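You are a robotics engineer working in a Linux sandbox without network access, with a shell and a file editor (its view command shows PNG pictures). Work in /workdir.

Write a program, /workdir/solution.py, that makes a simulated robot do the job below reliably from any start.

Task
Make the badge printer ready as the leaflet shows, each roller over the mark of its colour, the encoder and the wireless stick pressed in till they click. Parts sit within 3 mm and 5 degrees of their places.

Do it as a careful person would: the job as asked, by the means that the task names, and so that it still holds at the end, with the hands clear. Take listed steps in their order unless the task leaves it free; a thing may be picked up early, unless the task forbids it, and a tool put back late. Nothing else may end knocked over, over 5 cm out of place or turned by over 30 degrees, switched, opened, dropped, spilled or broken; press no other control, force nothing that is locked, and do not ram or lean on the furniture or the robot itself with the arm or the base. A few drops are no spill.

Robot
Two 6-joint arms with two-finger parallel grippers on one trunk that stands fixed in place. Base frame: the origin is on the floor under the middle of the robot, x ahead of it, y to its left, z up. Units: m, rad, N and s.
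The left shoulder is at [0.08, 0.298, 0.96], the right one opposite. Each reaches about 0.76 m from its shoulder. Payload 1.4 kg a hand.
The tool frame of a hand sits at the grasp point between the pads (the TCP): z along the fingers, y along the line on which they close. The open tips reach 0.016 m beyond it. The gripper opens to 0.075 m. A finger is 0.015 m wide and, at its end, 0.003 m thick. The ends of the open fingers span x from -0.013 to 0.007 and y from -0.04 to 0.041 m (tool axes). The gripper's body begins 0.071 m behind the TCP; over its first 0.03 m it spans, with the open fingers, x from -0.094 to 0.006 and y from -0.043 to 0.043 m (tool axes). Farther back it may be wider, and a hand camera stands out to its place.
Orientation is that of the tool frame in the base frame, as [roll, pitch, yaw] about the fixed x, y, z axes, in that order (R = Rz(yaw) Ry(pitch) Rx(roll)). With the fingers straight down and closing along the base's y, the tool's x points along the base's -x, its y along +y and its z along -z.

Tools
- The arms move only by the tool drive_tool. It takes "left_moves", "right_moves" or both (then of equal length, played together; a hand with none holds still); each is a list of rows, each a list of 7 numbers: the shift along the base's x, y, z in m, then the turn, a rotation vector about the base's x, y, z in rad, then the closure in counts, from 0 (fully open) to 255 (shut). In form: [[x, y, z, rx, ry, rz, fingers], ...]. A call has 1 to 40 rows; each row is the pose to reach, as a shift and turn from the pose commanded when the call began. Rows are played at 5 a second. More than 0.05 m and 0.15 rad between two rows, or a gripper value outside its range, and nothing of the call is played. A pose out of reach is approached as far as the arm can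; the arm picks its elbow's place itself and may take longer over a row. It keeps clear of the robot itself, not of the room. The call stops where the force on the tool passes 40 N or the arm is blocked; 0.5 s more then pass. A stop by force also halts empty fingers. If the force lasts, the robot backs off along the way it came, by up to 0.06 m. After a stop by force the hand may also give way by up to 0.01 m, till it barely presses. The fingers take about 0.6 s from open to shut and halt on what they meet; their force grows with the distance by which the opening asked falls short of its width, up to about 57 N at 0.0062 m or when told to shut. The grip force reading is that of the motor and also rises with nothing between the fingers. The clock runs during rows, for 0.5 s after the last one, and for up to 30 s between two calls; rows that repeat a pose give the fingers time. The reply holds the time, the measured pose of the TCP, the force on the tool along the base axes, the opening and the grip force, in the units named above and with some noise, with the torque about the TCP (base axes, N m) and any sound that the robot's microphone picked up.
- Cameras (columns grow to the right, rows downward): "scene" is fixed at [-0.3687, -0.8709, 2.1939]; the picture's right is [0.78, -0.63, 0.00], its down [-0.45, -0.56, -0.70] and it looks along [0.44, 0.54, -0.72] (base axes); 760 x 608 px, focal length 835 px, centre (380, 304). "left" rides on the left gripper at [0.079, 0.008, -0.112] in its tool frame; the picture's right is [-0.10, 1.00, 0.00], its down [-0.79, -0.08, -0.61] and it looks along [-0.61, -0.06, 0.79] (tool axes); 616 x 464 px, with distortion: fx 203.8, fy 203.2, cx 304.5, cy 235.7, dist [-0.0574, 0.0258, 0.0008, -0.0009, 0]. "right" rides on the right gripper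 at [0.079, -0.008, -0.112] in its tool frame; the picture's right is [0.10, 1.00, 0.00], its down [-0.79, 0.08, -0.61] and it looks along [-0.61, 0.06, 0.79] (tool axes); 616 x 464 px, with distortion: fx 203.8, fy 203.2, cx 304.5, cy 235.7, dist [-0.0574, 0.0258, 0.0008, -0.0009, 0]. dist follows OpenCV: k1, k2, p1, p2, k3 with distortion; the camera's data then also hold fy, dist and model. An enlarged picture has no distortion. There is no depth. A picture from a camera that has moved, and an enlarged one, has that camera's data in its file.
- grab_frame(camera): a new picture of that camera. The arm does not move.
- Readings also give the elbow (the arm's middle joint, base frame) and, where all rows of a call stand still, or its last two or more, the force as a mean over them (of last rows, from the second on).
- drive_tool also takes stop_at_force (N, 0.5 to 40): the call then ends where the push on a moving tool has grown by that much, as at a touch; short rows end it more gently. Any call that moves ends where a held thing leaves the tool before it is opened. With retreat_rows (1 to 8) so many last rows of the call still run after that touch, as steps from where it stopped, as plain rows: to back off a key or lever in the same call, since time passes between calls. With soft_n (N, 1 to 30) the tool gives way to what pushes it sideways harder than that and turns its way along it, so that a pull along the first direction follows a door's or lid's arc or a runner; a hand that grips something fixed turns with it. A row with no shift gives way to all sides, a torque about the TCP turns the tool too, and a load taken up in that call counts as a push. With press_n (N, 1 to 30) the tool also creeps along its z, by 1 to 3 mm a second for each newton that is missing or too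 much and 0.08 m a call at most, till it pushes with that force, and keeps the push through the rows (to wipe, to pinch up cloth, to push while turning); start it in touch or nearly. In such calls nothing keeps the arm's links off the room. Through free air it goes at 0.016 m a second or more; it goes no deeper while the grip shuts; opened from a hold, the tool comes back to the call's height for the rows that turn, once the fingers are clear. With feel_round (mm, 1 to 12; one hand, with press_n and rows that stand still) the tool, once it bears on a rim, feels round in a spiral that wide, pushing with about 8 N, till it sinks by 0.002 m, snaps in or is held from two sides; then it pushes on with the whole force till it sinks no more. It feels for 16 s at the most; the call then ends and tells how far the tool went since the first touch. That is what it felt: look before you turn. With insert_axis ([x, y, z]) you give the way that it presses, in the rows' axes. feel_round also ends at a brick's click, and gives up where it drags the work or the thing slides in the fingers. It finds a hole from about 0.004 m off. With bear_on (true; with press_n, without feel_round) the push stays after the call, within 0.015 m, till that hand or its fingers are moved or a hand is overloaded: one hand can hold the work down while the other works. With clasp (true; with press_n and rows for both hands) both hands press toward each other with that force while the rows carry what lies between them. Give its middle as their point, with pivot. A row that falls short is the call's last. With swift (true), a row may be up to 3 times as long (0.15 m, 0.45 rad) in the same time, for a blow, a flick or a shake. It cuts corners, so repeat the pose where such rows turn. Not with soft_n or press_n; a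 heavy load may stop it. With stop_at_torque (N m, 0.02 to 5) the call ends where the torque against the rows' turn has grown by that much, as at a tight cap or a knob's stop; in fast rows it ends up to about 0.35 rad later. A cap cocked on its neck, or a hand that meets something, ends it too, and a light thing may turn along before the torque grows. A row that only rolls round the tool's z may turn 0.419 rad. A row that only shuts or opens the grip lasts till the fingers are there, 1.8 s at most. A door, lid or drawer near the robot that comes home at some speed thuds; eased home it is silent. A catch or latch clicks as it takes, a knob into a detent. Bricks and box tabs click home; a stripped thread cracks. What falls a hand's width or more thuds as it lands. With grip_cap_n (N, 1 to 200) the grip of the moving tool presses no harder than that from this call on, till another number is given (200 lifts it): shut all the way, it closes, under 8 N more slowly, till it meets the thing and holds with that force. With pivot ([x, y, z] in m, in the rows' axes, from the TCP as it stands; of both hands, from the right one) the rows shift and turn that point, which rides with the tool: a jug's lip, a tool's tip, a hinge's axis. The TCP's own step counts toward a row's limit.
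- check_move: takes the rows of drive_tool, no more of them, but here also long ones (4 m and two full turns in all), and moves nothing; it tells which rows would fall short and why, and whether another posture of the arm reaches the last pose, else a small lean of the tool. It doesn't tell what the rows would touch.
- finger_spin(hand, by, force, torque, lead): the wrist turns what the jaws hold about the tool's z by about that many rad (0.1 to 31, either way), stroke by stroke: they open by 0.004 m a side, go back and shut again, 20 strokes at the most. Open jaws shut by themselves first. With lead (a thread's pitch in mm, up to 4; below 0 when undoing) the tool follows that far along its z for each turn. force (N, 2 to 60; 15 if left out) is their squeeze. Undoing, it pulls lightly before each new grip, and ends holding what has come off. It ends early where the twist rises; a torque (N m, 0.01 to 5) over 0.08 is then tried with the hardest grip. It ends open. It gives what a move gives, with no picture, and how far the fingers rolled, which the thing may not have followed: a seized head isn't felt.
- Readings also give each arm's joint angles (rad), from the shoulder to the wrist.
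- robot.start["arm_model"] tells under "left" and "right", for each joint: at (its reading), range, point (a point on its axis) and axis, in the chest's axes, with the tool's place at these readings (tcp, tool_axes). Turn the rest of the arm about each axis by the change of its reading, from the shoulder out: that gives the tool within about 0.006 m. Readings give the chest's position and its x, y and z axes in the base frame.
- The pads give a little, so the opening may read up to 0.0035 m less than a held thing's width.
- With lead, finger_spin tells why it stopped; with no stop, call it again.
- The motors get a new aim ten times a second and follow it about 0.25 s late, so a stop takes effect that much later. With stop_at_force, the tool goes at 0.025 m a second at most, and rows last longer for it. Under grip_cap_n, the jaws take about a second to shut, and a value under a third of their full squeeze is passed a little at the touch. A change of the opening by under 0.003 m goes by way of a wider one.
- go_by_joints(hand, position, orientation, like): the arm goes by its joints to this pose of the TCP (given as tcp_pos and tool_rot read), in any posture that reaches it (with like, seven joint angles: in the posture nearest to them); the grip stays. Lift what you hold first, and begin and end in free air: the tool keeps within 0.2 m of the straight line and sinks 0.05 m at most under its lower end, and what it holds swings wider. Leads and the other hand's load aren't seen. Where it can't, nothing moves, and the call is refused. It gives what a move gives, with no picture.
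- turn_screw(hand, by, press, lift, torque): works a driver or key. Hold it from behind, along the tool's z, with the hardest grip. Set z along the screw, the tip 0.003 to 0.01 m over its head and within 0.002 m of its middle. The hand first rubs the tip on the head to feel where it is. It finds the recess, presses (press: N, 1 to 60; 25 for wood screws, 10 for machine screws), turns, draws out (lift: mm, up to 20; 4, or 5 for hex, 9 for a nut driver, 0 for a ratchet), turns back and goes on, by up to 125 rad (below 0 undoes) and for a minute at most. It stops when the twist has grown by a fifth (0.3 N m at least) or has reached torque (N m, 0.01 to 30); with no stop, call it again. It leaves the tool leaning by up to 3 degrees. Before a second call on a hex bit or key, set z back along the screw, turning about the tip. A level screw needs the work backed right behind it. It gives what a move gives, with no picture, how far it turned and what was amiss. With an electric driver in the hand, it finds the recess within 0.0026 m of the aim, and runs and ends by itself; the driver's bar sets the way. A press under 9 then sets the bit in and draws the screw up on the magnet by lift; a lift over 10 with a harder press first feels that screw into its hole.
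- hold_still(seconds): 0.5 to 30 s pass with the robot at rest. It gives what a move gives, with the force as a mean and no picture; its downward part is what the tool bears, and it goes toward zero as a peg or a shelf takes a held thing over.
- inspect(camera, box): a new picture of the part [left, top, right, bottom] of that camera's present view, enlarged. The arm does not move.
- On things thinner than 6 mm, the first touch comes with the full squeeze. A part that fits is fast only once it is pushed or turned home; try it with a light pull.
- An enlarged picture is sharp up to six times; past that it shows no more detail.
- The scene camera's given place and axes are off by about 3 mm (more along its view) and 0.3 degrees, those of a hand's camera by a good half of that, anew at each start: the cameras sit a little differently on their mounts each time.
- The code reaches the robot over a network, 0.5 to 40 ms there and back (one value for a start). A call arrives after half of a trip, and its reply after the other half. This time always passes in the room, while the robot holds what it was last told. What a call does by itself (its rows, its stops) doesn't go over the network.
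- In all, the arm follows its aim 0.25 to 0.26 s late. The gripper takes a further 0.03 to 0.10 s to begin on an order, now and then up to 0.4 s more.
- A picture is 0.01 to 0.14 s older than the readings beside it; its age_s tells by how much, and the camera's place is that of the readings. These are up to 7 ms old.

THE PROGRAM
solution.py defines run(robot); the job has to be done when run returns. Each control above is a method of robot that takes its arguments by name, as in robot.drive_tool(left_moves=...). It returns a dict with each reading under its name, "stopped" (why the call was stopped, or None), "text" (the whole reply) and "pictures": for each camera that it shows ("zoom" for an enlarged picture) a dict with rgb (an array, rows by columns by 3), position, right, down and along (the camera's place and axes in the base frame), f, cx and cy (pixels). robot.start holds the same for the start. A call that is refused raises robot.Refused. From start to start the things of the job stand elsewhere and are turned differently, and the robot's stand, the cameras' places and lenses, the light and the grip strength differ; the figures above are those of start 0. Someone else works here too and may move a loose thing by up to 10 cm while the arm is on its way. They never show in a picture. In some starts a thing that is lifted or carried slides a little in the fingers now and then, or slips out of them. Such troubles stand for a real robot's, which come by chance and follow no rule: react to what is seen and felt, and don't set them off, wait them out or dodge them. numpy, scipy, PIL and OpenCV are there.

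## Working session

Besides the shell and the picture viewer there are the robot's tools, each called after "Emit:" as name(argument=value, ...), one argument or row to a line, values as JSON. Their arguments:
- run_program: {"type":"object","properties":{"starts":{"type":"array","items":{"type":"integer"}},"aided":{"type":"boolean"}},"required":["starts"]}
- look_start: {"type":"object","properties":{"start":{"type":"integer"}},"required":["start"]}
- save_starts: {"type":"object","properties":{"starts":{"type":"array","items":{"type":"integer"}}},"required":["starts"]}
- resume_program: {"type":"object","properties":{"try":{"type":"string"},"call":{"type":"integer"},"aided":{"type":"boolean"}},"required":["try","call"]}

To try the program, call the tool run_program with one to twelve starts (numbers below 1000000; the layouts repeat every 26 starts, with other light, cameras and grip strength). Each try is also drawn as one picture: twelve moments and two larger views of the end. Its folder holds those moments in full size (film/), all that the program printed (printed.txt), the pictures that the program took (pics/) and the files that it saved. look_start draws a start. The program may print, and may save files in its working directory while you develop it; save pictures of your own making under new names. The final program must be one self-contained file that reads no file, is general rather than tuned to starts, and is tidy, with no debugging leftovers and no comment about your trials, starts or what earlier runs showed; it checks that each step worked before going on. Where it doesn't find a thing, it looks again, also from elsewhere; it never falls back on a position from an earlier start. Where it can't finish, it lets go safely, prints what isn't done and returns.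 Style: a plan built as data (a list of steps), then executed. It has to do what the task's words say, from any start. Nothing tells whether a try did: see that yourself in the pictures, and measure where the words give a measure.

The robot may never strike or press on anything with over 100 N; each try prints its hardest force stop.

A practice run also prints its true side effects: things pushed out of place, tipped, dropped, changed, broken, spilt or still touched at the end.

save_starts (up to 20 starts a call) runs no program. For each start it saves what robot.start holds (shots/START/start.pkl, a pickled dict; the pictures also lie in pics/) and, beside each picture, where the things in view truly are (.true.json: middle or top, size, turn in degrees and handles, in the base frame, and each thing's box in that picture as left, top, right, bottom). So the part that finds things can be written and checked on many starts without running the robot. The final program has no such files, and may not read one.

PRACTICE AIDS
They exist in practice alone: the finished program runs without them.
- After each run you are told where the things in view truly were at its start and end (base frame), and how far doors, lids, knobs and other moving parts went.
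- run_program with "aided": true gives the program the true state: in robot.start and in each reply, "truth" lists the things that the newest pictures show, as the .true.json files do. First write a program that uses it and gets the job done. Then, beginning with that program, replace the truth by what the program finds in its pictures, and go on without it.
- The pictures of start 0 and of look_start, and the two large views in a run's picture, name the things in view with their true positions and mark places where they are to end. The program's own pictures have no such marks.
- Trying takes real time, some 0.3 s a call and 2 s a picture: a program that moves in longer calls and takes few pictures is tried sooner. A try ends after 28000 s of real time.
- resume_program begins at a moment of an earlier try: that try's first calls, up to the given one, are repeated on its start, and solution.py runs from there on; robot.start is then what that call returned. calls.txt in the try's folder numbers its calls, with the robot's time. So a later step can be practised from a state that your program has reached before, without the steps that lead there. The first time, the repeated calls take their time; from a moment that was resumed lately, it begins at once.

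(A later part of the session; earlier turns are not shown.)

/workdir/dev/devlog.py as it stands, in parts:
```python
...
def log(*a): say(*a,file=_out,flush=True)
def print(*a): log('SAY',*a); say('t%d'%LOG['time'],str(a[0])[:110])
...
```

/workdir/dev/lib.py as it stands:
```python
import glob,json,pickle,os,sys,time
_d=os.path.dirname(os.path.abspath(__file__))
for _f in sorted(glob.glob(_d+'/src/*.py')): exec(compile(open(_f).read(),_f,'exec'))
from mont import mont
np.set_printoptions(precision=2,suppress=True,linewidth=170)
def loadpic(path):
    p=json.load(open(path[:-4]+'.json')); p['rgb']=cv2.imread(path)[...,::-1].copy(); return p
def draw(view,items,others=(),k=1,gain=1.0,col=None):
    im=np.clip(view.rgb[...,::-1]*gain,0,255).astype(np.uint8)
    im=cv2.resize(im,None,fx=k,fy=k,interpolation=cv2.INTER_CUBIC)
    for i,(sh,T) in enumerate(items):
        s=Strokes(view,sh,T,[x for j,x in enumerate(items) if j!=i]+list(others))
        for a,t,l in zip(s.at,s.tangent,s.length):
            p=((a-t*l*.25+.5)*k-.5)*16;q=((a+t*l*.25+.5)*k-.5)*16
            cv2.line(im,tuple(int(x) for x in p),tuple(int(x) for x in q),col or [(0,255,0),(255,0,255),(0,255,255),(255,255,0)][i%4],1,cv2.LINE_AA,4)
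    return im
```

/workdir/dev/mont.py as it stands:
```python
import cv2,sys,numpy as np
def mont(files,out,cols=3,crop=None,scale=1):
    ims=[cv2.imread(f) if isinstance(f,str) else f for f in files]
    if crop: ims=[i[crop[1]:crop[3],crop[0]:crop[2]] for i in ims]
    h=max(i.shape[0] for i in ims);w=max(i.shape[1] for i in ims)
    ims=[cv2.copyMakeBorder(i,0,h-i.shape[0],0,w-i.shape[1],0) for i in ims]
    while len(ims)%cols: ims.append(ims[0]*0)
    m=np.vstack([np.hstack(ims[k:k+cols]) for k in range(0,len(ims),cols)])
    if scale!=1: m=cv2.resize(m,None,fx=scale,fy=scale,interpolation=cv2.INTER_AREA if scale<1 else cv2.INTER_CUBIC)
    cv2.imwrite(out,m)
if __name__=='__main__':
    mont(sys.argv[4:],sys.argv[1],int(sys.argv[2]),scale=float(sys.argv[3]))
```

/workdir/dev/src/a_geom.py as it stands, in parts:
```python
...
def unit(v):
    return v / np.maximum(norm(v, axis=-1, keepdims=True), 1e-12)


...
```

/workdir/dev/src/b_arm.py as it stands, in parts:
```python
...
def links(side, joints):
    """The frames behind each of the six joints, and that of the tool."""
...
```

```bash
cd /workdir/runs; grep -a -A22 "SHOVE card stack right top from .759.0" 028_start111/log.txt | cut -c1-170; echo; grep -a -A20 "SHOVE card stack right top from .715.6" 028_start111/log.txt | cut -c1-170; echo;  grep -a -A20 "SHOVE encoder left top" 028_start115/log.txt | cut -c1-170
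```

```text
SHOVE card stack right top from [759.0 -359.6 140.5] to [748.5 -331.5 140.5] at [-4.8 2.8 20.0] tilt52 [-5. 74. 42. 12. 11. 99.] c56 4s
  r p28 dq[-0.3 0.5 6.0 -13.5 14.9 12.6] miss[0.1 0.1 0.0 0.3 -0.4 -0.4] mm[-1.1 2.9 -2.5] gap0.0 t179 c57 
    pic22 card stack q0.66 n57 d[-0.2 1.5 1.5 -0.1 0.0 -0.1] sd[1.8 2.1 1.3 0.3 0.3 0.5]
  r p8 dq[-0.3 4.1 -0.2 -4.3 0.3 0.4] miss[0.0 -0.0 0.1 0.0 0.0 0.1] mm[-0.4 0.4 -0.5] gap0.0 t182 c59 
    pic23 card stack q0.50 n37 d[-0.4 0.9 0.3 -0.1 -0.0 0.0] sd[1.0 1.2 0.9 0.3 0.2 0.3]
    pic23 card stack q0.55 n41 d[0.8 0.9 0.9 -0.7 -0.2 -0.3] sd[3.7 3.7 3.6 0.7 0.6 0.7]
  r p8 dq[-0.2 0.7 -0.2 -0.6 -0.2 -0.2] miss[0.0 -0.2 -0.2 0.2 0.1 -0.2] mm[0.8 0.3 2.5] gap0.0 t184 c61 
  r p5 dq[0.0 0.0 0.0 0.6 0.2 0.0] miss[0.1 -0.1 0.0 0.2 -0.1 0.1] mm[-0.3 1.5 -0.2] gap0.0 t185 c62 
  r p5 dq[0.0 0.0 0.0 0.0 0.4 0.4] miss[-0.0 0.0 -0.0 -0.1 -0.1 0.1] mm[0.3 0.3 0.2] gap0.0 t186 c63 
  r p4 dq[-0.1 0.6 -0.0 -1.1 -0.4 -0.4] miss[0.0 0.2 0.0 -0.5 0.0 0.1] mm[0.3 0.4 -1.3] gap0.0 t188 c64 
  r p4 dq[2.8 -3.4 6.7 -2.7 2.2 1.7] miss[1.7 0.2 1.2 3.1 -2.7 -1.0] mm[-14.9 28.2 -21.3] gap0.0 t192 c65 
  r p8 dq[0.0 -0.4 0.2 0.3 0.0 0.0] miss[-0.0 -0.0 0.2 -0.4 0.1 0.1] mm[0.2 -0.9 0.0] gap0.0 t194 c66 
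  r p28 dq[0.0 -8.0 1.0 6.9 0.0 0.0] miss[-0.1 0.2 0.2 -0.2 -0.0 0.0] mm[-0.6 -1.1 -2.4] gap0.0 t197 c67 
    pic24 WIDE q0.67 n33 d[2.6 -2.8 -0.3 0.0 0.0 -0.1] sd[13.3 13.4 1.3 0.3 0.3 12.0]
    pic24 WIDE q0.68 n33 d[-10.3 4.7 -0.3 0.0 0.0 -0.1] sd[13.3 13.4 1.3 0.3 0.3 12.0]
    pic24 WIDE q0.68 n33 d[-23.3 12.2 -0.3 0.0 0.0 -0.1] sd[13.3 13.4 1.3 0.3 0.3 12.0]
    pic24 card stack q0.65 n32 d[-0.1 -0.0 -0.1 0.0 0.0 -0.1] sd[5.6 5.9 1.3 0.3 0.3 5.0]
SHOVED [758.1 -356.3 140.3]
SHOVE card stack right top from [758.1 -356.3 140.3] to [747.7 -328.1 140.3] at [-4.8 2.8 20.0] tilt52 [ -4.  74.  43.  11.  11. 100.] c68 5s
  r p28 dq[-4.0 5.4 -8.1 -2.1 0.4 -0.8] miss[0.1 -0.1 0.3 -0.2 0.2 -0.0] mm[-0.5 0.7 -0.7] gap0.0 t206 c69 
    pic25 card stack q0.66 n58 d[-0.5 -0.2 0.7 -0.1 -0.0 0.2] sd[1.7 2.1 1.2 0.3 0.3 0.5]
  r p8 dq[-0.2 4.7 -1.3 -3.5 -0.5 -0.1] miss[0.0 0.0 -0.1 0.3 -0.1 -0.2] mm[-0.3 0.6 -0.6] gap0.0 t209 c71 
    pic26 card stack q0.54 n40 d[-0.3 0.7 0.5 -0.0 -0.0 0.1] sd[1.0 1.2 0.8 0.3 0.2 0.3]

SHOVE card stack right top from [715.6 -192.1 169.6] to [703.0 -260.9 169.6] at [-0.0 -5.6 20.0] tilt34 [  9.  74.  32.  41.   6. 102.] c20 12s
  l p28 dq[27.5 -9.5 29.0 -23.7 -3.1 -20.5] miss[-0.0 -0.1 0.1 0.3 -0.2 0.1] mm[-1.4 -1.1 -0.1] gap0.0 t76 c21 
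  r p28 dq[-20.6 57.6 -37.2 -42.5 -0.7 71.6] miss[0.1 0.0 0.3 -0.3 -0.2 0.2] mm[-0.4 1.5 -1.3] gap0.0 t81 c22 
    pic13 card stack q0.65 n51 d[-8.5 3.3 -0.2 0.1 0.3 -0.2] sd[3.1 3.9 3.2 0.4 0.4 1.1]
  r p8 dq[-0.5 5.0 -3.7 -2.0 0.4 -0.7] miss[0.1 -0.0 0.3 0.1 -0.1 -0.5] mm[-2.0 0.7 -2.2] gap0.0 t84 c24 
    pic14 card stack q0.62 n58 d[-0.6 -0.0 0.1 0.1 0.2 -0.1] sd[0.8 1.3 0.9 0.3 0.3 0.3]
  r p5 dq[0.0 0.0 0.0 -0.7 0.2 0.3] miss[0.0 0.1 -0.4 0.7 0.1 0.0] mm[-1.1 -0.3 -0.5] gap0.0 t85 c26 
  r p8 dq[-0.0 0.4 0.4 -1.0 -0.1 0.1] miss[0.1 0.0 0.3 -0.1 0.2 0.3] mm[-1.1 0.5 -2.2] gap0.0 t86 c27 
  r p5 dq[0.0 0.0 0.0 -0.5 0.0 0.0] miss[-0.1 -0.2 0.4 -0.3 -0.1 -0.1] mm[-0.2 -0.6 0.1] gap0.0 t88 c28 
  r p4 dq[-0.0 0.5 -0.7 0.5 -0.1 -0.3] miss[0.0 -0.2 0.3 0.2 0.1 -0.1] mm[-1.6 -0.0 -0.7] gap0.0 t90 c29 
  r p4 dq[-7.1 -6.2 12.8 -7.5 -4.1 -5.7] miss[-0.9 -0.1 0.1 0.9 1.2 -0.3] mm[-2.5 -13.6 -2.4] gap0.0 t96 c30 
  r p8 dq[0.0 -0.3 -0.0 0.4 0.0 0.0] miss[0.1 -0.2 -0.0 -0.0 -0.2 0.1] mm[0.6 2.0 2.0] gap0.0 t98 c31 
  r p28 dq[0.0 -5.6 -3.2 8.7 0.0 0.0] miss[0.0 -0.1 0.9 -0.4 -0.0 0.1] mm[-2.2 0.4 -3.7] gap0.0 t101 c32 
    pic15 WIDE q0.28 n13 d[-17.3 -10.9 0.4 0.0 0.1 9.2] sd[13.5 14.2 1.6 0.3 0.3 12.0]
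    pic15 WIDE q0.69 n44 d[-5.5 43.6 -0.8 0.1 0.0 -2.2] sd[13.5 14.2 1.5 0.3 0.3 12.0]
    pic15 WIDE q0.69 n44 d[-5.5 8.5 -0.8 0.0 0.0 -2.2] sd[13.5 14.2 1.5 0.3 0.3 12.0]
    pic15 card stack q0.69 n44 d[-0.1 0.1 -0.2 0.0 0.1 -0.0] sd[6.1 7.6 1.5 0.3 0.3 5.0]
SHOVED [710.6 -269.5 167.5]
SHOVE card stack right top from [710.6 -269.5 167.5] to [731.6 -336.2 167.5] at [2.8 -4.8 20.0] tilt42 [  3.  68.  43.  32. -21. -84.] c33 6s
  r p28 dq[1.3 0.5 3.3 -7.8 -25.2 -179.3] miss[-0.1 0.2 -0.4 0.1 -0.1 -0.4] mm[1.1 -0.5 0.3] gap0.0 t118 c35 
    pic16 card stack q0.73 n56 d[2.6 -1.3 -1.3 0.2 -0.2 0.2] sd[1.9 2.5 1.6 0.3 0.4 0.5]

SHOVE encoder left top from [694.3 310.3 49.9] to [699.6 339.8 49.9] at [-4.8 -2.8 20.0] tilt32 [  6.  68.  40.  42.   1. -86.] c26 12s
  r p28 dq[-70.0 -38.1 56.1 2.9 -5.7 72.1] miss[0.1 -0.4 0.5 0.2 0.1 0.3] mm[-1.8 2.6 -0.5] gap0.0 t102 c28 
  l p28 dq[8.5 24.6 -4.0 -26.0 4.2 -173.0] miss[-0.1 0.3 -0.4 0.4 -0.3 0.2] mm[-0.6 -0.3 -1.9] gap0.0 t110 c30 
    pic17 encoder q0.51 n25 d[5.8 1.6 -4.5 0.3 0.1 0.1] sd[2.6 2.6 2.0 0.4 0.3 2.7]
    pic17 encoder q0.57 n28 d[6.5 1.6 -5.4 0.2 0.1 0.0] sd[4.4 4.4 4.0 0.7 0.7 2.8]
    pic18 encoder q0.52 n6 d[-0.0 0.0 -0.1 0.0 -0.0 0.0] sd[0.6 0.3 0.6 0.3 0.3 0.4]
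    pic18 encoder q0.57 n7 d[0.2 0.1 -0.6 0.0 -0.0 -0.0] sd[3.6 3.6 3.6 0.7 0.7 0.7]
  l p8 dq[0.9 3.4 0.9 -4.5 0.5 0.3] miss[0.0 0.4 -0.3 0.3 -0.1 0.3] mm[-0.9 0.6 -2.9] gap0.0 t113 c33 
    pic19 encoder q0.42 n18 d[1.0 0.5 -1.4 0.0 -0.1 0.0] sd[1.2 1.0 1.0 0.3 0.3 0.4]
    pic19 encoder q0.49 n22 d[1.7 0.6 -2.2 0.3 -0.2 -0.2] sd[3.7 3.7 3.6 0.7 0.7 0.7]
  l p8 dq[0.0 0.3 0.4 -1.1 0.0 -0.2] miss[-0.0 -0.2 0.1 0.2 -0.2 -0.2] mm[-0.2 -0.0 1.0] gap0.0 t115 c35 
  l p4 dq[0.0 0.5 0.0 -0.6 0.2 0.2] miss[-0.1 -0.3 0.1 -0.0 -0.3 0.4] mm[0.1 0.2 1.8] gap0.0 t117 c36 
  l p4 dq[3.0 3.4 -6.6 3.5 1.9 2.1] miss[0.2 0.2 0.5 -1.1 -2.1 -0.3] mm[1.5 8.3 -3.8] gap0.0 t121 c37 
  l p8 dq[0.0 -0.3 -0.1 0.4 0.0 0.0] miss[-0.1 0.0 -0.1 -0.1 0.3 -0.0] mm[0.6 -1.8 0.9] gap0.0 t123 c38 
  l p28 dq[0.0 -4.8 -4.3 9.1 0.0 0.0] miss[0.0 0.2 -0.0 0.2 0.1 0.0] mm[-1.2 -0.4 -2.9] gap0.0 t126 c39 
    pic20 WIDE q0.72 n22 d[3.8 2.2 -1.9 0.1 -0.0 -7.3] sd[13.6 14.0 1.3 0.3 0.3 12.0]
    pic20 WIDE q0.72 n21 d[-9.2 -5.3 -1.9 0.1 0.0 -7.3] sd[13.5 14.0 1.3 0.3 0.3 12.0]
    pic20 WIDE q0.72 n21 d[-22.2 -12.8 -1.9 0.1 0.1 -7.3] sd[13.5 14.0 1.3 0.3 0.3 12.0]
    pic20 encoder q0.80 n24 d[0.4 -0.0 -0.8 0.1 -0.0 -0.0] sd[6.2 7.3 1.3 0.3 0.3 5.0]
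SHOVED [696.2 315.2 42.4]
SHOVE none
```

```bash
cd /workdir/runs; grep -a -A17 "SHOVE encoder left top" 027_start89/log.txt | grep -a "SHOVE\| p4 " | cut -c1-170; echo; grep -a -A17 "SHOVE card" 027_start85/log.txt | grep -a "SHOVE\| p4 " | cut -c1-170; for r in 024_start63 024_start59 024_start60 025_start8 026_start8 021_start11 020_start11; do echo $r; grep -a -A17 "SHOVE " $r/log.txt | grep -a "SHOVE\| p4 " | cut -c1-170; done
```

```text
SHOVE encoder left top from [693.7 310.3 49.5] to [699.1 339.8 49.5] at [0.0 0.0 20.0] tilt29 [  6.  71.  33.  49.   1. -86.] c70 7s
  l p4 dq[2.8 4.2 -7.2 4.2 1.5 2.8] miss[0.8 0.7 -1.0 0.1 -1.4 -0.1] mm[1.2 13.7 -2.0] gap0.0 t184 c78 
SHOVED [705.0 344.7 50.7]
SHOVE encoder left top from [705.0 344.7 50.7] to [709.8 374.3 50.7] at [-6.0 0.0 20.0] tilt35 [  4.  72.  30.  49. -18. -86.] c81 5s
  l p4 dq[2.9 2.7 -4.8 1.7 1.5 2.7] miss[0.8 0.6 -0.8 0.6 -1.3 0.2] mm[-2.3 12.8 -2.3] gap0.0 t214 c93 
SHOVE encoder left top from [716.1 383.3 52.0] to [720.3 413.0 52.0] at [0.0 0.0 20.0] tilt55 [14. 72. 37. 24. 27. 22.] c96 2s
  l p4 dq[2.9 4.0 -7.9 5.7 1.8 2.0] miss[1.5 1.5 0.1 0.9 -1.1 0.5] mm[-11.3 17.8 -20.8] gap0.0 t247 c107 
SHOVE encoder left top from [714.7 380.5 51.6] to [719.1 410.2 51.6] at [0.0 0.0 20.0] tilt54 [14. 71. 42. 21. 27. 22.] c110 7s
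  l p4 dq[2.8 4.9 -9.4 6.1 2.1 2.2] miss[1.2 1.4 0.3 0.4 -1.5 0.4] mm[-9.9 16.5 -20.2] gap0.0 t282 c121 
SHOVE encoder left top from [713.1 380.5 51.4] to [717.6 410.1 51.4] at [0.0 0.0 20.0] tilt54 [14. 71. 42. 21. 27. 22.] c124 3s
  l p4 dq[2.8 4.2 -8.3 5.9 2.0 2.2] miss[1.3 1.4 0.3 0.7 -0.8 0.5] mm[-10.6 15.5 -19.8] gap0.0 t314 c136 
SHOVE encoder left top from [712.4 380.2 51.5] to [716.8 409.9 51.5] at [0.0 0.0 20.0] tilt35 [ 3. 73. 31. 43. -4. 86.] c139 3s
  l p4 dq[3.0 2.9 -5.4 2.5 1.5 2.6] miss[0.8 -0.0 0.7 -0.8 -1.1 -0.1] mm[-2.5 11.7 -1.8] gap0.0 t342 c149 
SHOVED [720.4 421.8 53.3]
SHOVE encoder left top from [720.4 421.8 53.3] to [692.8 409.9 53.3] at [0.0 0.0 20.0] tilt44 [ 15.  74.  33.  31.   1. -57.] c152 2s
SHOVE encoder left top from [692.0 413.9 53.8] to [699.6 483.5 53.8] at [0.0 0.0 20.0] tilt55 [ 20.  67.  61.   2.  17. -76.] c169 2s
  l p4 dq[6.5 7.6 -17.1 11.4 5.2 4.4] miss[0.2 0.9 0.3 4.0 1.8 0.6] mm[-14.6 -8.7 -19.5] gap0.0 t409 c178 

SHOVE card stack right top from [717.1 -193.8 169.8] to [704.7 -262.7 169.8] at [0.0 0.0 20.0] tilt35 [  9.  73.  34.  40.   6. 102.] c20 6s
  r p4 dq[-7.1 -5.8 12.1 -7.0 -4.0 -5.8] miss[-0.9 -0.3 0.5 0.7 1.8 -0.1] mm[-3.2 -15.4 -3.1] gap0.0 t83 c33 
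SHOVE card stack right top from [708.7 -273.9 167.0] to [730.6 -294.4 167.0] at [0.0 0.0 20.0] tilt50 [ -5.  69.  51.  12. -18.  75.] c36 8s
  r p4 dq[-2.0 6.2 -13.4 8.1 -1.3 -1.2] miss[-0.7 0.6 0.3 -1.9 2.8 0.1] mm[4.0 -16.0 -6.2] gap0.0 t116 c45 
SHOVED [708.8 -273.0 165.9]
SHOVE card stack right side from [708.8 -273.0 165.9] to [724.9 -240.0 155.4] at [18.9 43.0 8.0] tilt45 [ -6.  69.  41.  39. -34. -71.] c48 14s
  r p4 dq[5.1 1.3 -2.2 -2.0 2.7 5.1] miss[0.1 0.2 -0.3 0.2 -0.4 0.3] mm[-0.5 2.2 -0.6] gap0.0 t153 c55 
SHOVED [722.7 -238.8 152.1]
SHOVE card stack right top from [722.7 -238.8 152.1] to [690.0 -300.6 152.1] at [0.0 0.0 20.0] tilt35 [  5.  73.  32.  41.   7. 102.] c58 6s
  r p4 dq[-6.6 -9.5 19.5 -10.5 -3.6 -5.5] miss[-0.7 -0.2 0.5 0.8 1.4 0.2] mm[-4.4 -11.6 -3.1] gap0.0 t192 c68 
SHOVED [693.3 -304.9 150.2]
024_start63
SHOVE none
SHOVE encoder left top from [694.7 310.5 49.6] to [700.1 340.0 49.6] at [0.0 0.0 20.0] tilt30 [  7.  71.  32.  49.   1. -86.] c71 6s
  l p4 dq[3.0 5.0 -9.5 5.9 1.6 2.7] miss[0.3 -0.4 1.2 -1.4 -0.2 0.1] mm[0.8 3.5 -1.1] gap0.0 t189 c79 
SHOVED [702.4 339.5 49.4]
SHOVE encoder left top from [702.4 339.5 49.4] to [708.0 369.0 49.4] at [0.0 0.0 20.0] tilt34 [  4.  73.  29.  50. -18. -85.] c82 6s
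  l p4 dq[2.9 3.8 -6.8 2.9 1.5 2.5] miss[0.1 0.8 -1.3 0.5 -0.1 -0.3] mm[1.2 2.2 -1.1] gap0.0 t215 c91 
SHOVE encoder left top from [704.9 368.6 49.7] to [710.2 398.1 49.7] at [0.0 0.0 20.0] tilt45 [ 7. 69. 40. 30.  9. 41.] c106 2s
  l p4 dq[2.9 3.5 -7.1 4.3 2.1 2.1] miss[0.1 0.7 -0.7 0.2 0.1 0.1] mm[0.3 1.4 -3.5] gap0.0 t272 c115 
SHOVED [710.0 372.5 50.9]
SHOVE encoder left top from [710.0 372.5 50.9] to [714.7 402.2 50.9] at [0.0 0.0 20.0] tilt54 [13. 71. 41. 22. 27. 23.] c118 3s
  l p4 dq[2.8 4.6 -9.0 6.0 2.2 2.1] miss[-0.5 0.2 -0.1 -0.2 -0.1 0.2] mm[1.6 -4.6 -0.8] gap0.0 t301 c129 
SHOVED [709.9 374.2 50.4]
SHOVE encoder left top from [709.9 374.2 50.4] to [714.9 403.8 50.4] at [0.0 0.0 20.0] tilt45 [ 7. 70. 37. 31.  9. 41.] c132 2s
  l p4 dq[2.9 4.0 -7.5 4.3 2.1 1.8] miss[0.2 0.5 -0.7 0.2 -0.1 0.3] mm[0.7 3.1 -1.1] gap0.0 t326 c142 
SHOVED [716.1 400.4 50.5]
SHOVE encoder left top from [716.1 400.4 50.5] to [697.0 377.3 50.5] at [6.0 0.0 20.0] tilt45 [10. 76. 26. 37.  9. 41.] c145 3s
  l p4 dq[-2.1 -7.9 16.5 -8.8 -1.5 -1.5] miss[0.1 0.3 -0.6 -0.9 -0.1 -0.3] mm[4.5 1.9 2.4] gap0.0 t351 c153 
SHOVED [706.5 386.6 51.5]
SHOVE encoder left top from [706.5 386.6 51.5] to [716.9 455.9 51.5] at [-6.0 0.0 20.0] tilt44 [ 8. 68. 41. 29.  9. 41.] c156 1s
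  l p4 dq[6.8 10.7 -21.6 12.8 4.4 5.0] miss[0.2 0.6 1.1 2.4 0.6 -0.3] mm[-15.1 -3.5 -19.8] gap0.0 t374 c163 
SHOVE encoder left top from [702.4 387.3 49.4] to [707.9 416.8 49.4] at [0.0 0.0 20.0] tilt44 [ 8. 70. 38. 31.  9. 41.] c178 2s
  l p4 dq[2.9 3.6 -7.3 4.2 2.3 2.2] miss[0.4 0.2 -0.1 -0.1 -0.1 0.3] mm[-0.9 5.3 -1.6] gap0.0 t434 c188 
SHOVED [708.7 413.8 50.5]
SHOVE encoder left top from [708.7 413.8 50.5] to [713.6 443.4 50.5] at [0.0 0.0 20.0] tilt59 [ 19.  72.  55.  -2.  19. -77.] c191 1s
SHOVE encoder left side from [704.5 411.4 50.3] to [718.9 403.9 81.5] at [-10.5 9.0 8.0] tilt50 [ 22.  79.  34.  29.  29. -60.] c209 1s
SHOVE encoder left side from [705.1 411.1 51.1] to [719.6 403.8 82.3] at [-10.5 9.0 8.0] tilt50 [ 22.  79.  33.  29.  29. -60.] c227 1s
SHOVE encoder left side from [705.8 411.1 50.7] to [720.2 403.7 81.9] at [-10.5 9.0 8.0] tilt50 [ 22.  79.  33.  29.  29. -60.] c245 1s
SHOVE encoder left side from [706.0 411.0 51.6] to [720.6 403.8 82.8] at [-10.5 9.0 8.0] tilt50 [ 22.  79.  33.  29.  29. -60.] c263 1s
024_start59
SHOVE card stack right top from [715.8 -194.0 169.7] to [703.3 -262.8 169.7] at [0.0 0.0 20.0] tilt35 [  9.  73.  34.  40.   7. 102.] c20 11s
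  r p4 dq[-7.0 -5.9 12.1 -6.6 -4.0 -5.9] miss[-0.5 -0.4 0.8 0.1 0.5 -0.3] mm[-2.8 -7.2 -1.7] gap0.0 t90 c33 
SHOVED [708.4 -264.8 168.0]
SHOVE card stack right side from [708.4 -264.8 168.0] to [723.4 -231.2 157.5] at [18.9 43.0 8.0] tilt45 [-10.  73.  41.  29. -28.  58.] c36 3s
  r p4 dq[5.1 0.1 0.2 -2.6 3.2 4.6] miss[0.1 0.1 0.3 0.2 -0.4 0.2] mm[-2.6 2.2 -2.2] gap0.0 t114 c43 
SHOVED [720.8 -230.2 152.1]
SHOVE card stack right top from [720.8 -230.2 152.1] to [723.4 -300.1 152.1] at [0.0 0.0 20.0] tilt35 [  6.  73.  32.  41.   7. 102.] c46 2s
  r p4 dq[-7.2 0.9 -1.2 0.5 -4.1 -6.0] miss[-0.5 -0.0 0.4 -0.4 0.2 0.0] mm[-0.4 -6.6 -1.5] gap0.0 t140 c54 
SHOVED [726.7 -299.4 150.8]
SHOVE card stack right top from [726.7 -299.4 150.8] to [696.7 -299.8 150.8] at [0.0 0.0 20.0] tilt45 [-3. 69. 47. 19. -4. 87.] c57 2s
  r p4 dq[-0.3 -6.7 14.1 -7.1 -0.1 -0.1] miss[0.1 -0.1 0.6 -0.1 -0.4 -0.6] mm[-3.0 2.7 -2.2] gap0.0 t164 c65 
SHOVED [699.4 -295.9 151.7]
SHOVE none
024_start60
SHOVE card stack right top from [796.2 -155.2 30.2] to [726.2 -155.5 30.2] at [0.0 17.2 20.0] tilt70 [12. 85. 30. -4. 14. 69.] c38 2s
  r p4 dq[1.8 -15.5 35.3 -19.5 1.7 0.4] miss[-0.2 0.2 1.0 3.2 0.1 1.6] mm[-10.8 -5.3 -20.8] gap0.0 t135 c50 
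SHOVED [787.8 -155.5 29.7]
SHOVE card stack right top from [787.8 -155.5 29.7] to [727.1 -190.2 29.7] at [0.0 0.0 20.0] tilt65 [11. 85. 26.  5. 14. 70.] c53 1s
  r p4 dq[-2.4 -17.6 38.7 -21.1 -2.2 -1.3] miss[-0.1 0.8 0.8 1.7 0.2 -0.8] mm[-10.7 -3.9 -21.2] gap0.0 t170 c65 
SHOVE card stack right top from [789.4 -160.2 29.9] to [719.4 -160.1 29.9] at [0.0 0.0 20.0] tilt65 [10. 87. 21.  8. 13. 70.] c80 2s
  r p4 dq[1.4 -17.8 39.1 -21.0 1.2 0.6] miss[0.0 0.9 0.8 1.6 0.1 0.2] mm[-10.6 -2.0 -21.3] gap0.0 t241 c90 
SHOVED [781.8 -160.2 29.4]
SHOVE card stack right top from [781.8 -160.2 29.4] to [720.8 -194.5 29.4] at [0.0 0.0 20.0] tilt70 [11. 83. 34. -7. 14. 69.] c93 1s
  r p4 dq[-2.6 -14.6 34.1 -18.9 -2.3 -1.0] miss[-0.3 0.4 0.5 2.3 1.0 0.2] mm[-6.9 -7.5 -16.1] gap0.0 t277 c106 
SHOVE card stack right top from [788.4 -159.0 30.0] to [718.4 -159.0 30.0] at [0.0 0.0 20.0] tilt65 [11. 88. 19.  9. 13. 70.] c121 2s
  r p4 dq[1.5 -16.4 36.5 -20.2 1.4 0.6] miss[-0.0 0.9 0.6 1.9 0.0 0.2] mm[-10.4 -2.7 -21.5] gap0.0 t352 c134 
SHOVED [776.4 -161.1 29.5]
SHOVE card stack right top from [776.4 -161.1 29.5] to [715.5 -195.6 29.5] at [0.0 0.0 20.0] tilt54 [ 10.  83.  26.  17.  12. 102.] c137 1s
  r p4 dq[-2.6 -18.1 39.4 -21.1 -2.3 -1.5] miss[-0.2 0.2 0.8 2.9 0.8 -1.4] mm[-12.1 -6.4 -18.9] gap0.0 t385 c148 
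SHOVE card stack right top from [774.0 -164.1 29.9] to [704.0 -164.0 29.9] at [0.0 0.0 20.0] tilt70 [10. 82. 37. -8. 14. 69.] c163 1s
  r p4 dq[1.5 -14.0 32.5 -18.4 1.3 0.5] miss[-0.2 0.5 0.5 2.9 0.2 2.0] mm[-8.9 -4.7 -19.2] gap0.0 t460 c173 
SHOVED [766.6 -163.6 28.7]
SHOVE card stack right top from [766.6 -163.6 28.7] to [730.3 -223.5 28.7] at [0.0 0.0 20.0] tilt59 [ 10.  80.  38.   3.  13. 101.] c176 1s
  r p4 dq[-5.8 -10.4 23.2 -13.1 -5.0 -3.1] miss[-0.5 0.7 0.7 1.9 1.2 -0.4] mm[-9.4 -10.0 -20.7] gap0.0 t485 c183 
SHOVED [754.9 -191.1 28.1]
SHOVE card stack right top from [754.9 -191.1 28.1] to [693.2 -224.0 28.1] at [0.0 0.0 20.0] tilt54 [  8.  76.  41.   9.  12. 102.] c186 2s
  r p4 dq[-2.8 -14.1 31.0 -17.0 -2.3 -1.7] miss[-0.1 0.8 0.8 2.1 0.3 -1.1] mm[-12.6 -2.7 -21.1] gap0.0 t517 c198 
SHOVE card stack right top from [768.4 -178.2 28.8] to [707.1 -211.9 28.8] at [0.0 0.0 20.0] tilt59 [ 10.  81.  35.   6.  12. 101.] c213 1s
SHOVE card stack right top from [754.2 -191.3 27.6] to [692.1 -223.7 27.6] at [0.0 0.0 20.0] tilt59 [ 4. 77. 43. -0. -4. 91.] c217 1s
  r p4 dq[-3.3 -12.9 29.1 -15.9 -2.8 -1.5] miss[-0.2 0.7 1.3 1.4 0.0 -1.0] mm[-13.1 -2.1 -21.5] gap0.0 t590 c226 
SHOVE card stack right top from [763.1 -190.7 27.5] to [701.0 -223.0 27.5] at [0.0 0.0 20.0] tilt59 [  9.  78.  40.   3.  12. 101.] c241 1s
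SHOVE card stack right top from [748.9 -195.6 27.4] to [686.8 -227.9 27.4] at [0.0 0.0 20.0] tilt59 [ 4. 76. 46. -2. -4. 91.] c245 1s
  r p4 dq[-3.5 -11.9 27.4 -15.3 -3.1 -1.9] miss[-0.2 0.9 0.7 1.9 0.1 -0.9] mm[-11.4 -2.1 -21.2] gap0.0 t666 c255 
SHOVED [737.6 -202.2 25.9]
SHOVE card stack right top from [737.6 -202.2 25.9] to [674.6 -232.7 25.9] at [0.0 0.0 20.0] tilt50 [  7.  72.  45.  14.  11. 102.] c258 1s
  r p4 dq[-2.5 -14.0 30.6 -16.4 -1.9 -1.7] miss[-0.2 0.9 0.8 1.7 0.1 -0.7] mm[-13.1 -3.1 -20.9] gap0.0 t701 c271 
025_start8
026_start8
021_start11
020_start11
```

```bash
cd /workdir/dev; cat > t67.py <<'E'
from lib import *
import re,glob
for r in sorted(glob.glob('../runs/*/log.txt')):
    L=open(r,errors='ignore').read().split('\n')
    S=[(i,l) for i,l in enumerate(L) if l.startswith('SHOVE ') and ' top ' in l]
    for i,l in S:
        v=[[float(x) for x in m.split()] for m in re.findall(r'\[([^\]]*)\]',l)]
        if len(v)<4: print(r,l); continue
        side=1 if ' left ' in l else -1
        T=links(side,np.radians(v[3]))[-1]; way=unit(np.r_[np.subtract(v[1],v[0])[:2],0])
        end=None; mm=None
        for m in L[i+1:]:
            if ' p4 ' in m: mm=re.findall(r'mm\[([^\]]*)\]',m)[0]
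            if m.startswith('SHOVED'): end=[float(x) for x in re.findall(r'\[([^\]]*)\]',m)[0].split()]; break
            if m.startswith('SHOVE'): 
                vv=re.findall(r'\[([^\]]*)\]',m)
                if vv: end=[float(x) for x in vv[0].split()]
                break
        got=np.subtract(end,v[0])[:2]@way[:2] if end else np.nan
        print(r[8:20].ljust(13),l.split()[1][:4],'down',np.round(-T[2,:3],2),'way',np.round(way@T[:3,:3],2),'want %.0f got %.0f'%(norm(np.subtract(v[1],v[0])[:2]),got),'|',mm)
E
python t67.py; grep -a -i "shove\|drag" ../runs/025_start8/log.txt ../runs/026_start8/log.txt | head -20; cat o1.txt o2.txt
```

```text
024_start59/  card down [-0.01 -0.55  0.83] way [-1.   -0.07 -0.06] want 70 got 71 | -2.8 -7.2 -1.7
024_start59/  card down [-0.02 -0.57  0.82] way [-0.98  0.15  0.08] want 70 got 69 | -0.4 -6.6 -1.5
024_start59/  card down [-0.01 -0.71  0.71] way [ 0.02 -0.71 -0.71] want 30 got 27 | -3.0 2.7 -2.2
024_start60/  card down [ 0.42 -0.84  0.35] way [ 0.1  -0.34 -0.94] want 70 got 8 | -10.8 -5.3 -20.8
024_start60/  card down [ 0.41 -0.81  0.43] way [-0.34 -0.57 -0.75] want 70 got 1 | -10.7 -3.9 -21.2
024_start60/  card down [ 0.4  -0.81  0.43] way [ 0.12 -0.42 -0.9 ] want 70 got 8 | -10.6 -2.0 -21.3
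024_start60/  card down [ 0.41 -0.85  0.33] way [-0.37 -0.49 -0.79] want 70 got -6 | -6.9 -7.5 -16.1
024_start60/  card down [ 0.4  -0.81  0.43] way [ 0.14 -0.41 -0.9 ] want 70 got 12 | -10.4 -2.7 -21.5
024_start60/  card down [-0.05 -0.82  0.57] way [-0.59 -0.44 -0.68] want 70 got 4 | -12.1 -6.4 -18.9
024_start60/  card down [ 0.42 -0.84  0.35] way [ 0.08 -0.35 -0.93] want 70 got 7 | -8.9 -4.7 -19.2
024_start60/  card down [-0.05 -0.86  0.5 ] way [-0.91 -0.17 -0.38] want 70 got 30 | -9.4 -10.0 -20.7
024_start60/  card down [-0.05 -0.82  0.57] way [-0.6  -0.44 -0.67] want 70 got -18 | -12.6 -2.7 -21.1
024_start60/  card down [-0.05 -0.85  0.52] way [-0.57 -0.4  -0.72] want 70 got 19 | None
024_start60/  card down [-0.05 -0.87  0.5 ] way [-0.35 -0.45 -0.82] want 70 got -8 | -13.1 -2.1 -21.5
024_start60/  card down [-0.06 -0.86  0.5 ] way [-0.56 -0.39 -0.73] want 70 got 15 | None
024_start60/  card down [-0.05 -0.87  0.5 ] way [-0.35 -0.45 -0.82] want 70 got 13 | -11.4 -2.1 -21.2
024_start60/  card down [-0.03 -0.76  0.64] way [-0.57 -0.51 -0.64] want 70 got nan | -13.1 -3.1 -20.9
024_start63/  enco down [0.02 0.47 0.88] way [-0.97 -0.2   0.12] want 30 got 30 | 0.8 3.5 -1.1
024_start63/  enco down [0.31 0.44 0.84] way [-0.9  -0.15  0.41] want 30 got 29 | 1.2 2.2 -1.1
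024_start63/  enco down [ 0.57 -0.34  0.75] way [0.47 0.88 0.04] want 30 got 5 | 0.3 1.4 -3.5
024_start63/  enco down [0.79 0.01 0.62] way [ 0.13  0.97 -0.18] want 30 got 2 | 1.6 -4.6 -0.8
024_start63/  enco down [ 0.58 -0.35  0.73] way [0.48 0.88 0.04] want 30 got 27 | 0.7 3.1 -1.1
024_start63/  enco down [ 0.57 -0.34  0.75] way [-0.04 -0.92 -0.39] want 30 got 17 | 4.5 1.9 2.4
024_start63/  enco down [ 0.58 -0.35  0.73] way [0.48 0.88 0.04] want 70 got 0 | -15.1 -3.5 -19.8
024_start63/  enco down [ 0.57 -0.34  0.75] way [0.45 0.89 0.06] want 30 got 27 | -0.9 5.3 -1.6
024_start63/  enco down [0.   0.84 0.54] way [-1.   -0.05  0.08] want 30 got -3 | None
027_start85/  card down [-0.03 -0.55  0.83] way [-0.99 -0.07 -0.08] want 70 got 80 | -3.2 -15.4 -3.1
027_start85/  card down [-0.01 -0.77  0.64] way [-0.88  0.31  0.37] want 30 got -1 | 4.0 -16.0 -6.2
027_start85/  card down [-0.02 -0.57  0.82] way [-0.95 -0.26 -0.2 ] want 70 got 72 | -4.4 -11.6 -3.1
027_start86/  card down [ 0.41 -0.8   0.44] way [-0.33 -0.59 -0.74] want 70 got 64 | None
027_start86/  card down [ 0.4  -0.81  0.43] way [ 0.2  -0.38 -0.9 ] want 70 got 68 | None
027_start89/  enco down [0.02 0.45 0.89] way [-0.98 -0.18  0.11] want 30 got 36 | 1.2 13.7 -2.0
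027_start89/  enco down [0.3  0.46 0.83] way [-0.9  -0.14  0.41] want 30 got 40 | -2.3 12.8 -2.3
027_start89/  enco down [0.79 0.01 0.61] way [ 0.12  0.98 -0.18] want 30 got -3 | -11.3 17.8 -20.8
027_start89/  enco down [0.79 0.02 0.62] way [ 0.11  0.98 -0.18] want 30 got -0 | -9.9 16.5 -20.2
027_start89/  enco down [0.79 0.02 0.62] way [ 0.11  0.98 -0.17] want 30 got -0 | -10.6 15.5 -19.8
027_start89/  enco down [-0.02 -0.55  0.84] way [0.96 0.23 0.18] want 30 got 42 | -2.5 11.7 -1.8
027_start89/  enco down [0.35 0.57 0.74] way [ 0.53  0.53 -0.66] want 30 got 29 | None
027_start89/  enco down [0.   0.79 0.61] way [-1.   -0.04  0.06] want 70 got nan | -14.6 -8.7 -19.5
028_start111  card down [-0.03 -0.55  0.83] way [-0.99 -0.07 -0.08] want 70 got 77 | -2.5 -13.6 -2.4
028_start111  card down [0.35 0.57 0.75] way [ 0.93 -0.3  -0.21] want 70 got 82 | -0.0 -18.0 -3.0
028_start111  card down [-0.01 -0.8   0.6 ] way [ 0.77 -0.39 -0.51] want 30 got 3 | -14.9 28.2 -21.3
028_start111  card down [-0.02 -0.8   0.6 ] way [ 0.78 -0.39 -0.49] want 30 got 3 | -15.2 27.8 -21.1
028_start111  card down [-0.02 -0.8   0.6 ] way [ 0.77 -0.4  -0.49] want 30 got 2 | -15.2 28.4 -21.2
028_start111  card down [0.44 0.71 0.54] way [-0.8   0.59 -0.12] want 30 got 8 | -8.9 25.7 -12.1
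028_start111  card down [0.44 0.72 0.53] way [-0.81  0.58 -0.11] want 30 got 1 | -6.8 21.9 -10.3
028_start111  card down [-0.02 -0.79  0.61] way [ 0.92 -0.26 -0.31] want 30 got 1 | -16.2 24.1 -21.1
028_start111  card down [-0.02 -0.79  0.61] way [ 0.91 -0.26 -0.32] want 30 got 4 | -15.9 25.9 -20.1
028_start115  enco down [0.02 0.5  0.87] way [-0.98 -0.17  0.12] want 30 got 5 | 1.5 8.3 -3.8
0 P(0.53,0.23) 23s hopp:R4.5 w31 t55d/b44>t55d/b45 | weig:R2.9 w28 t0d/b81>t0d/b89 + L0.3 w28 t25d/b50>t25d/b58 | catc:R3.5 w60 t35d/b47>t35d/b107 + L0.0 w60 t0d/b53>t0d/b52
1 P(0.53,0.18) 15s catc:R2.7 w60 t10d/b52>t10d/b99 + L0.0 w60 t0d/b51>t0d/b50
```

```bash
cd /workdir/runs; grep -a -A16 "SHOVE card" 027_start86/log.txt | cut -c1-190; cat 025_start8/printed.txt | head -40; cat 026_start8/printed.txt | head -40; cat ../dev/exp9.py | head -60; cat ../dev/exp10.py
```

```text
SHOVE card stack right top from [790.8 -158.3 29.9] to [730.1 -193.3 29.9] at [0.0 0.0 20.0] tilt65 [10. 87. 22.  8. 13. 69.] c20 1s
  l p28 dq[27.8 -8.6 29.0 -18.9 -7.2 -19.8] miss[-0.1 -0.3 0.0 0.3 -0.0 -0.3] mm[-0.2 -1.6 1.1] gap0.0 t61 c21 
  r p28 dq[-17.0 67.0 -40.0 -78.1 7.1 39.7] miss[-0.1 0.2 0.1 0.4 -0.3 0.1] mm[-1.6 -0.3 -4.8] gap0.0 t67 c22 
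    pic13 card stack q0.60 n54 d[4.5 0.5 -1.2 0.1 -0.4 -0.3] sd[4.5 4.2 3.7 0.5 0.4 1.2]
  r p8 dq[0.5 5.4 -3.2 -3.2 0.8 0.3] miss[-0.1 -0.7 0.5 -0.1 -0.2 0.1] mm[0.8 -0.8 4.9] gap0.0 t70 c24 
    pic14 card stack q0.65 n62 d[0.9 0.8 -0.9 -0.2 -0.2 -0.1] sd[0.8 1.5 0.9 0.2 0.2 0.3]
  r p5 dq[0.0 0.0 0.0 1.1 -0.4 0.0] miss[-0.0 -0.0 -0.4 -0.7 0.2 0.0] mm[2.9 -0.3 5.8] gap0.0 t71 c26 
  r p5 dq[0.0 0.0 1.2 -0.8 -0.3 0.0] miss[-0.0 0.0 0.4 0.4 0.1 0.1] mm[-2.2 -0.8 -4.6] gap0.0 t73 c27 
  r p5 dq[0.0 0.0 0.0 -1.2 -0.2 0.0] miss[-0.1 0.0 -0.1 0.2 -0.3 -0.1] mm[-0.3 -0.1 -0.4] gap0.0 t75 c28 
  r p8 dq[0.4 1.8 -2.4 0.6 1.5 -0.1] miss[-0.1 0.2 -1.0 -0.1 -0.9 0.2] mm[2.9 2.0 6.2] gap0.0 t77 c29 
  r p5 dq[0.0 0.0 0.0 1.6 0.5 0.0] miss[-0.0 0.1 -0.1 -0.9 -0.4 0.0] mm[2.1 1.3 3.8] gap0.0 t78 c30 
  r p5 dq[0.0 0.0 0.0 1.0 0.3 0.0] miss[0.0 0.1 -1.5 0.4 -0.0 0.0] mm[4.2 0.9 9.7] gap0.0 t80 c31 
  r p5 dq[0.0 0.0 0.0 2.4 0.0 0.0] miss[-0.0 -0.1 0.1 0.1 -0.0 -0.1] mm[-0.5 -0.1 -0.3] gap0.0 t83 c32 
  r p5 dq[0.0 0.0 0.0 0.0 0.0 0.4] miss[-0.0 0.0 0.1 0.1 -0.0 -0.1] mm[-0.4 -0.5 -1.1] gap0.0 t84 c33 
  r p8 dq[0.2 0.4 1.9 -4.6 0.5 -0.5] miss[-0.1 -0.2 0.4 -0.6 -0.1 -0.2] mm[0.6 -0.8 1.5] gap0.0 t87 c34 
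   !! ['stopped in row 22 (right hand): the arm was blocked (hand on something outside); the commanded pose is now the measured one']
  r p8 dq[-0.0 -5.4 1.8 3.6 -0.0 -0.0] miss[0.1 -0.3 0.3 -0.1 0.1 0.0] mm[-0.5 1.1 1.7] gap0.0 t103 c37 
--
SHOVE card stack right side from [736.7 -191.8 28.4] to [759.3 -171.5 46.4] at [-27.0 -30.1 8.0] tilt54 [ 8. 68. 55.  7. 26. 84.] c41 1s
  r p28 dq[0.2 -0.9 -5.5 20.6 13.9 15.3] miss[0.0 0.2 0.5 0.2 0.2 -0.1] mm[-3.6 -0.8 -6.5] gap0.0 t113 c42 
    pic16 card stack q0.71 n71 d[0.1 -0.9 -0.3 0.1 0.3 -0.2] sd[1.4 2.4 1.4 0.3 0.3 0.4]
  r p8 dq[-0.0 4.5 -1.3 -3.8 0.0 0.2] miss[0.0 0.4 -0.0 0.4 -0.1 -0.2] mm[-2.4 0.2 -5.5] gap0.0 t116 c44 
    pic17 card stack q0.72 n83 d[-0.1 -0.1 -0.4 -0.2 -0.1 -0.0] sd[0.8 1.3 0.9 0.2 0.2 0.2]
  r p5 dq[0.0 0.0 0.0 -1.2 0.2 0.0] miss[0.0 0.0 -0.1 0.4 0.2 0.1] mm[-0.5 -0.6 -0.6] gap0.0 t118 c46 
  r p8 dq[-0.0 2.5 -0.2 -2.4 -0.2 -0.0] miss[0.1 0.2 -0.5 0.6 0.1 -0.1] mm[0.0 0.7 -0.8] gap0.0 t120 c47 
  r p4 dq[1.6 12.0 -25.7 13.9 1.2 1.2] miss[0.1 0.2 -0.8 0.0 0.3 0.3] mm[2.8 0.8 3.6] gap0.0 t129 c49 
  r p8 dq[-0.3 -2.7 5.7 -3.1 -0.2 -0.2] miss[0.1 -0.1 -0.6 0.1 -0.1 -0.1] mm[2.8 2.0 5.3] gap0.0 t132 c50 
  r p28 dq[-0.0 -7.3 0.6 6.7 -0.0 -0.0] miss[0.1 0.5 -1.6 1.3 -0.1 -0.0] mm[1.6 1.5 2.3] gap0.0 t134 c51 
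    pic18 WIDE q0.87 n55 d[29.0 5.8 -0.7 0.1 -0.0 26.4] sd[13.4 13.5 1.4 0.3 0.3 12.0]
    pic18 WIDE q0.87 n55 d[13.8 -0.1 -0.7 0.0 0.0 17.8] sd[13.5 13.5 1.4 0.3 0.3 12.0]
    pic18 WIDE q0.87 n55 d[-0.9 -1.2 -0.7 0.0 0.0 8.4] sd[13.5 13.4 1.4 0.3 0.3 12.0]
    pic18 card stack q0.87 n55 d[0.0 -0.0 -0.0 -0.0 -0.0 0.0] sd[6.3 5.9 1.4 0.3 0.3 5.0]
SHOVED [759.9 -173.2 54.7]
SHOVE card stack right top from [759.9 -173.2 54.7] to [690.2 -166.8 54.7] at [0.0 0.0 20.0] tilt65 [10. 75. 47. -6. 13. 70.] c52 1s
  r p28 dq[-0.2 -0.6 14.6 -27.4 -14.2 -15.1] miss[-0.1 -0.4 -0.4 0.1 0.0 0.2] mm[2.5 -0.3 7.3] gap0.0 t140 c53 
    pic19 card stack q0.77 n68 d[-1.6 -1.3 -0.0 -0.1 -0.1 0.0] sd[2.0 2.0 1.4 0.3 0.3 0.4]
  r p8 dq[-0.1 5.4 -1.0 -3.9 -0.2 -0.3] miss[0.0 0.2 0.3 -0.4 0.2 0.2] mm[-0.8 -0.6 -2.6] gap0.0 t143 c55 
    pic20 card stack q0.69 n60 d[-0.4 -1.1 0.3 -0.3 -0.0 -0.1] sd[1.1 1.1 0.9 0.2 0.2 0.3]
  r p5 dq[0.0 0.0 0.0 -0.7 0.0 -0.1] miss[0.1 -0.0 0.0 -0.3 0.1 -0.1] mm[0.6 1.1 1.5] gap0.0 t144 c57 
  r p8 dq[-0.1 0.7 -0.7 0.8 -0.1 -0.0] miss[0.2 -0.1 0.1 -0.3 0.0 0.0] mm[0.1 1.9 1.6] gap0.0 t146 c58 
  r p5 dq[0.0 0.0 0.0 0.4 0.6 0.0] miss[0.0 -0.1 0.2 -0.1 0.1 -0.0] mm[-0.3 -0.1 0.2] gap0.0 t148 c59 
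  r p8 dq[-0.2 0.9 -0.6 -0.4 -0.7 0.0] miss[0.1 -0.5 0.6 0.0 0.3 0.0] mm[-1.0 -0.1 1.5] gap0.0 t149 c60 
   !! ['stopped in row 6 (right hand): the arm was blocked (hand on something outside); the commanded pose is now the measured one']
  r p8 dq[-0.0 -5.8 1.7 4.1 -0.0 -0.0] miss[0.0 -0.3 0.1 0.4 0.2 0.1] mm[-0.3 -0.3 1.6] gap0.0 t163 c63 
  r p28 dq[0.0 -3.5 0.4 3.0 -0.1 -0.1] miss[-0.2 0.5 0.3 -0.6 -0.0 0.1] mm[-0.9 -2.1 -4.9] gap0.0 t167 c66 
    pic21 WIDE q0.40 n23 d[-31.8 32.0 0.0 0.1 0.0 1.2] sd[13.4 13.3 1.5 0.3 0.3 12.0]
    pic21 WIDE q0.77 n58 d[-14.9 29.1 0.2 0.0 -0.0 1.2] sd[13.4 13.3 1.4 0.3 0.3 12.0]
    pic21 WIDE q0.77 n58 d[2.6 -1.2 0.2 0.0 -0.0 1.2] sd[13.4 13.3 1.4 0.3 0.3 12.0]
    pic21 card stack q0.77 n58 d[0.0 0.0 0.0 0.0 -0.0 0.0] sd[5.9 5.8 1.4 0.3 0.3 5.0]
SHOVED [692.7 -166.1 55.9]
65 65 skip inf 1.0
65 65 skip inf 1.0
65 65 skip inf 1.0
65 100 skip inf 0.7162558587667234
65 35 skip inf 0.3293037997768665
65 0 skip inf -0.758382808721078
55 65 skip inf 1.0
65 65 skip inf 1.0
55 -65 skip inf -0.19866321235895157
55 90 skip inf 1.0
70 65 skip 2.095130301600915 -0.39121562242507935
70 65 skip 2.095130301600915 -0.39121562242507935
70 65 skip 2.095130301600915 -0.39121562242507935
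.py", line 2090, in follow
    q0=self.joints.copy(); sag=self.sag.copy(); st=self.sticking.copy(); r=_follow(self,route,pace,push,urge)
                                                                           ~~~~~~~^^^^^^^^^^^^^^^^^^^^^^^^^^^
  File "solution.py", line 1058, in follow
    self.drive(aims + [rest], pace > 0.015)
    ~~~~~~~~~~^^^^^^^^^^^^^^^^^^^^^^^^^^^^^
  File "solution.py", line 1028, in drive
    raise Trouble(reply["stopped"])
<run_path>.Trouble: stopped in row 27 (right hand): the arm was blocked (hand on something outside); the commanded pose is now the measured one


def run(robot):
  try:
    job=Job(robot); job.survey(); arm=job.arms[1]; job.arms[0].fold(job.blocks())
    B=hand_balls(0); rec=[]
    def low(T):
        z=carry(T,B[:,:3])[:,2]-B[:,3]-TABLE; return z.min(),B[z.argmin()]
    for tilt,roll in [(50,0),(64,0),(74,0),(86,0),(74,35),(74,-35),(84,65),(84,-65),(80,90),(80,-90),(50,0)]:
        T=frame((.71,-.28,.8),hand_rotation(0,tilt*DEG)@turn((0,0,roll*DEG))); T=shifted(T,UP*(.025-low(T)[0]))
        if not np.isfinite(strain(arm.joints_for(T))): T=shifted(T,(-.03,0,0))
        arm.travel(T,job.blocks()); arm.glide(shifted(T,-UP*.012)); hs=[]
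        for k in range(9):
            arm.follow(arm.line(arm.tool,shifted(T,-UP*(.016+.004*k))),.004); hs.append(low(arm.tool)[0]/MM)
            if k>2 and hs[-3]-hs[-1]<1.5: break
        rec.append((tilt,roll,arm.tool.copy())); say(tilt,roll,f6(hs),f6(low(arm.tool)[1][:4]/MM))
        arm.follow(arm.line(arm.tool,shifted(arm.tool,UP*.03)),.008)
    LOG['rec']=rec
  except Exception: say(traceback.format_exc()[-600:])
  finally: pickle.dump({k:v for k,v in LOG.items() if k!='job'},open('log.pkl','wb'))

def run(robot):
  try:
    job=Job(robot); job.survey(); arm=job.arms[1]; part=job.parts['card stack']; job.arms[0].fold(job.blocks())
    def look():
        view=arm.picture(WHOLE); part.merit=0; before=part.pose; job.search([(arm,view)],part,.3); job.look_at(arm,part); part.pose=part.pose@half_turns(before,part.pose)
    for tilt,roll,force,tang in [(70,65,4,0),(70,65,9,0),(70,65,9,.5),(65,100,9,.5),(65,35,9,.5),(65,65,15,.5),(55,65,9,.5),(55,20,9,.5),(55,90,6,.5),(45,40,4,.5),(45,40,9,.5)]:
        inward=unit(np.array([.06,-.3,0])-part.pose[:3,3]*(1,1,0)); base=np.arctan2(-inward[1],-inward[0])
        opts=[]
        for az in range(-30,31,5):
            R=hand_rotation(base+az*DEG,tilt*DEG,roll*DEG); P=FINGER_EDGES@R.T; low=P[P[:,2]<P[:,2].min()+.0005].mean(0)
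            T=frame(part.pose[:3,3]+UP*.02-low,R); opts.append((float(awkwardness(arm,T,.03)),az,R,low,T))
        c,az,R,low,T=min(opts,key=lambda o:o[0]); r=arm.room(arm.joints_for(shifted(T,UP*.003))[None],0,job.scene())[0]
        if not np.isfinite(c) or r<.3: say(tilt,roll,'skip',c,r); continue
        rel=inv(part.pose)@T; arm.opening=0
        arm.travel(shifted(T,UP*.045),job.blocks()); look(); before=part.pose
        arm.glide(shifted(part.pose@rel,UP*.008)); arm.glide(shifted(part.pose@rel,-UP*.001)); T0=arm.tool
        tr=[]
        sag=arm.sag.copy(); arm.sag=sag+arm.bearing(arm.joints,force*(tang*inward-UP))
        arm.follow(arm.line(arm.tool,shifted(part.pose@rel,inward*.02)),.004); arm.sag=sag
        d=(arm.tool-T0)[:3,3]/MM; dt=(carry(arm.tool,low@R)-carry(T0,low@R))/MM
        arm.follow(arm.line(arm.tool,shifted(arm.tool,UP*.01)),.008); arm.glide(shifted(before@rel,UP*.045)); look()
        say(tilt,roll,force,tang,'tip',f6([dt@inward,dt[2]]),'moved',f6([(part.pose-before)[:3,3]@inward/MM,(heading(part.pose)-heading(before))/DEG]),'r%.0f'%(norm(part.pose[:2,3]-(.06,-.3))/MM))
  except Exception: say(traceback.format_exc()[-600:])
  finally: pickle.dump({k:v for k,v in LOG.items() if k!='job'},open('log.pkl','wb'))
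```

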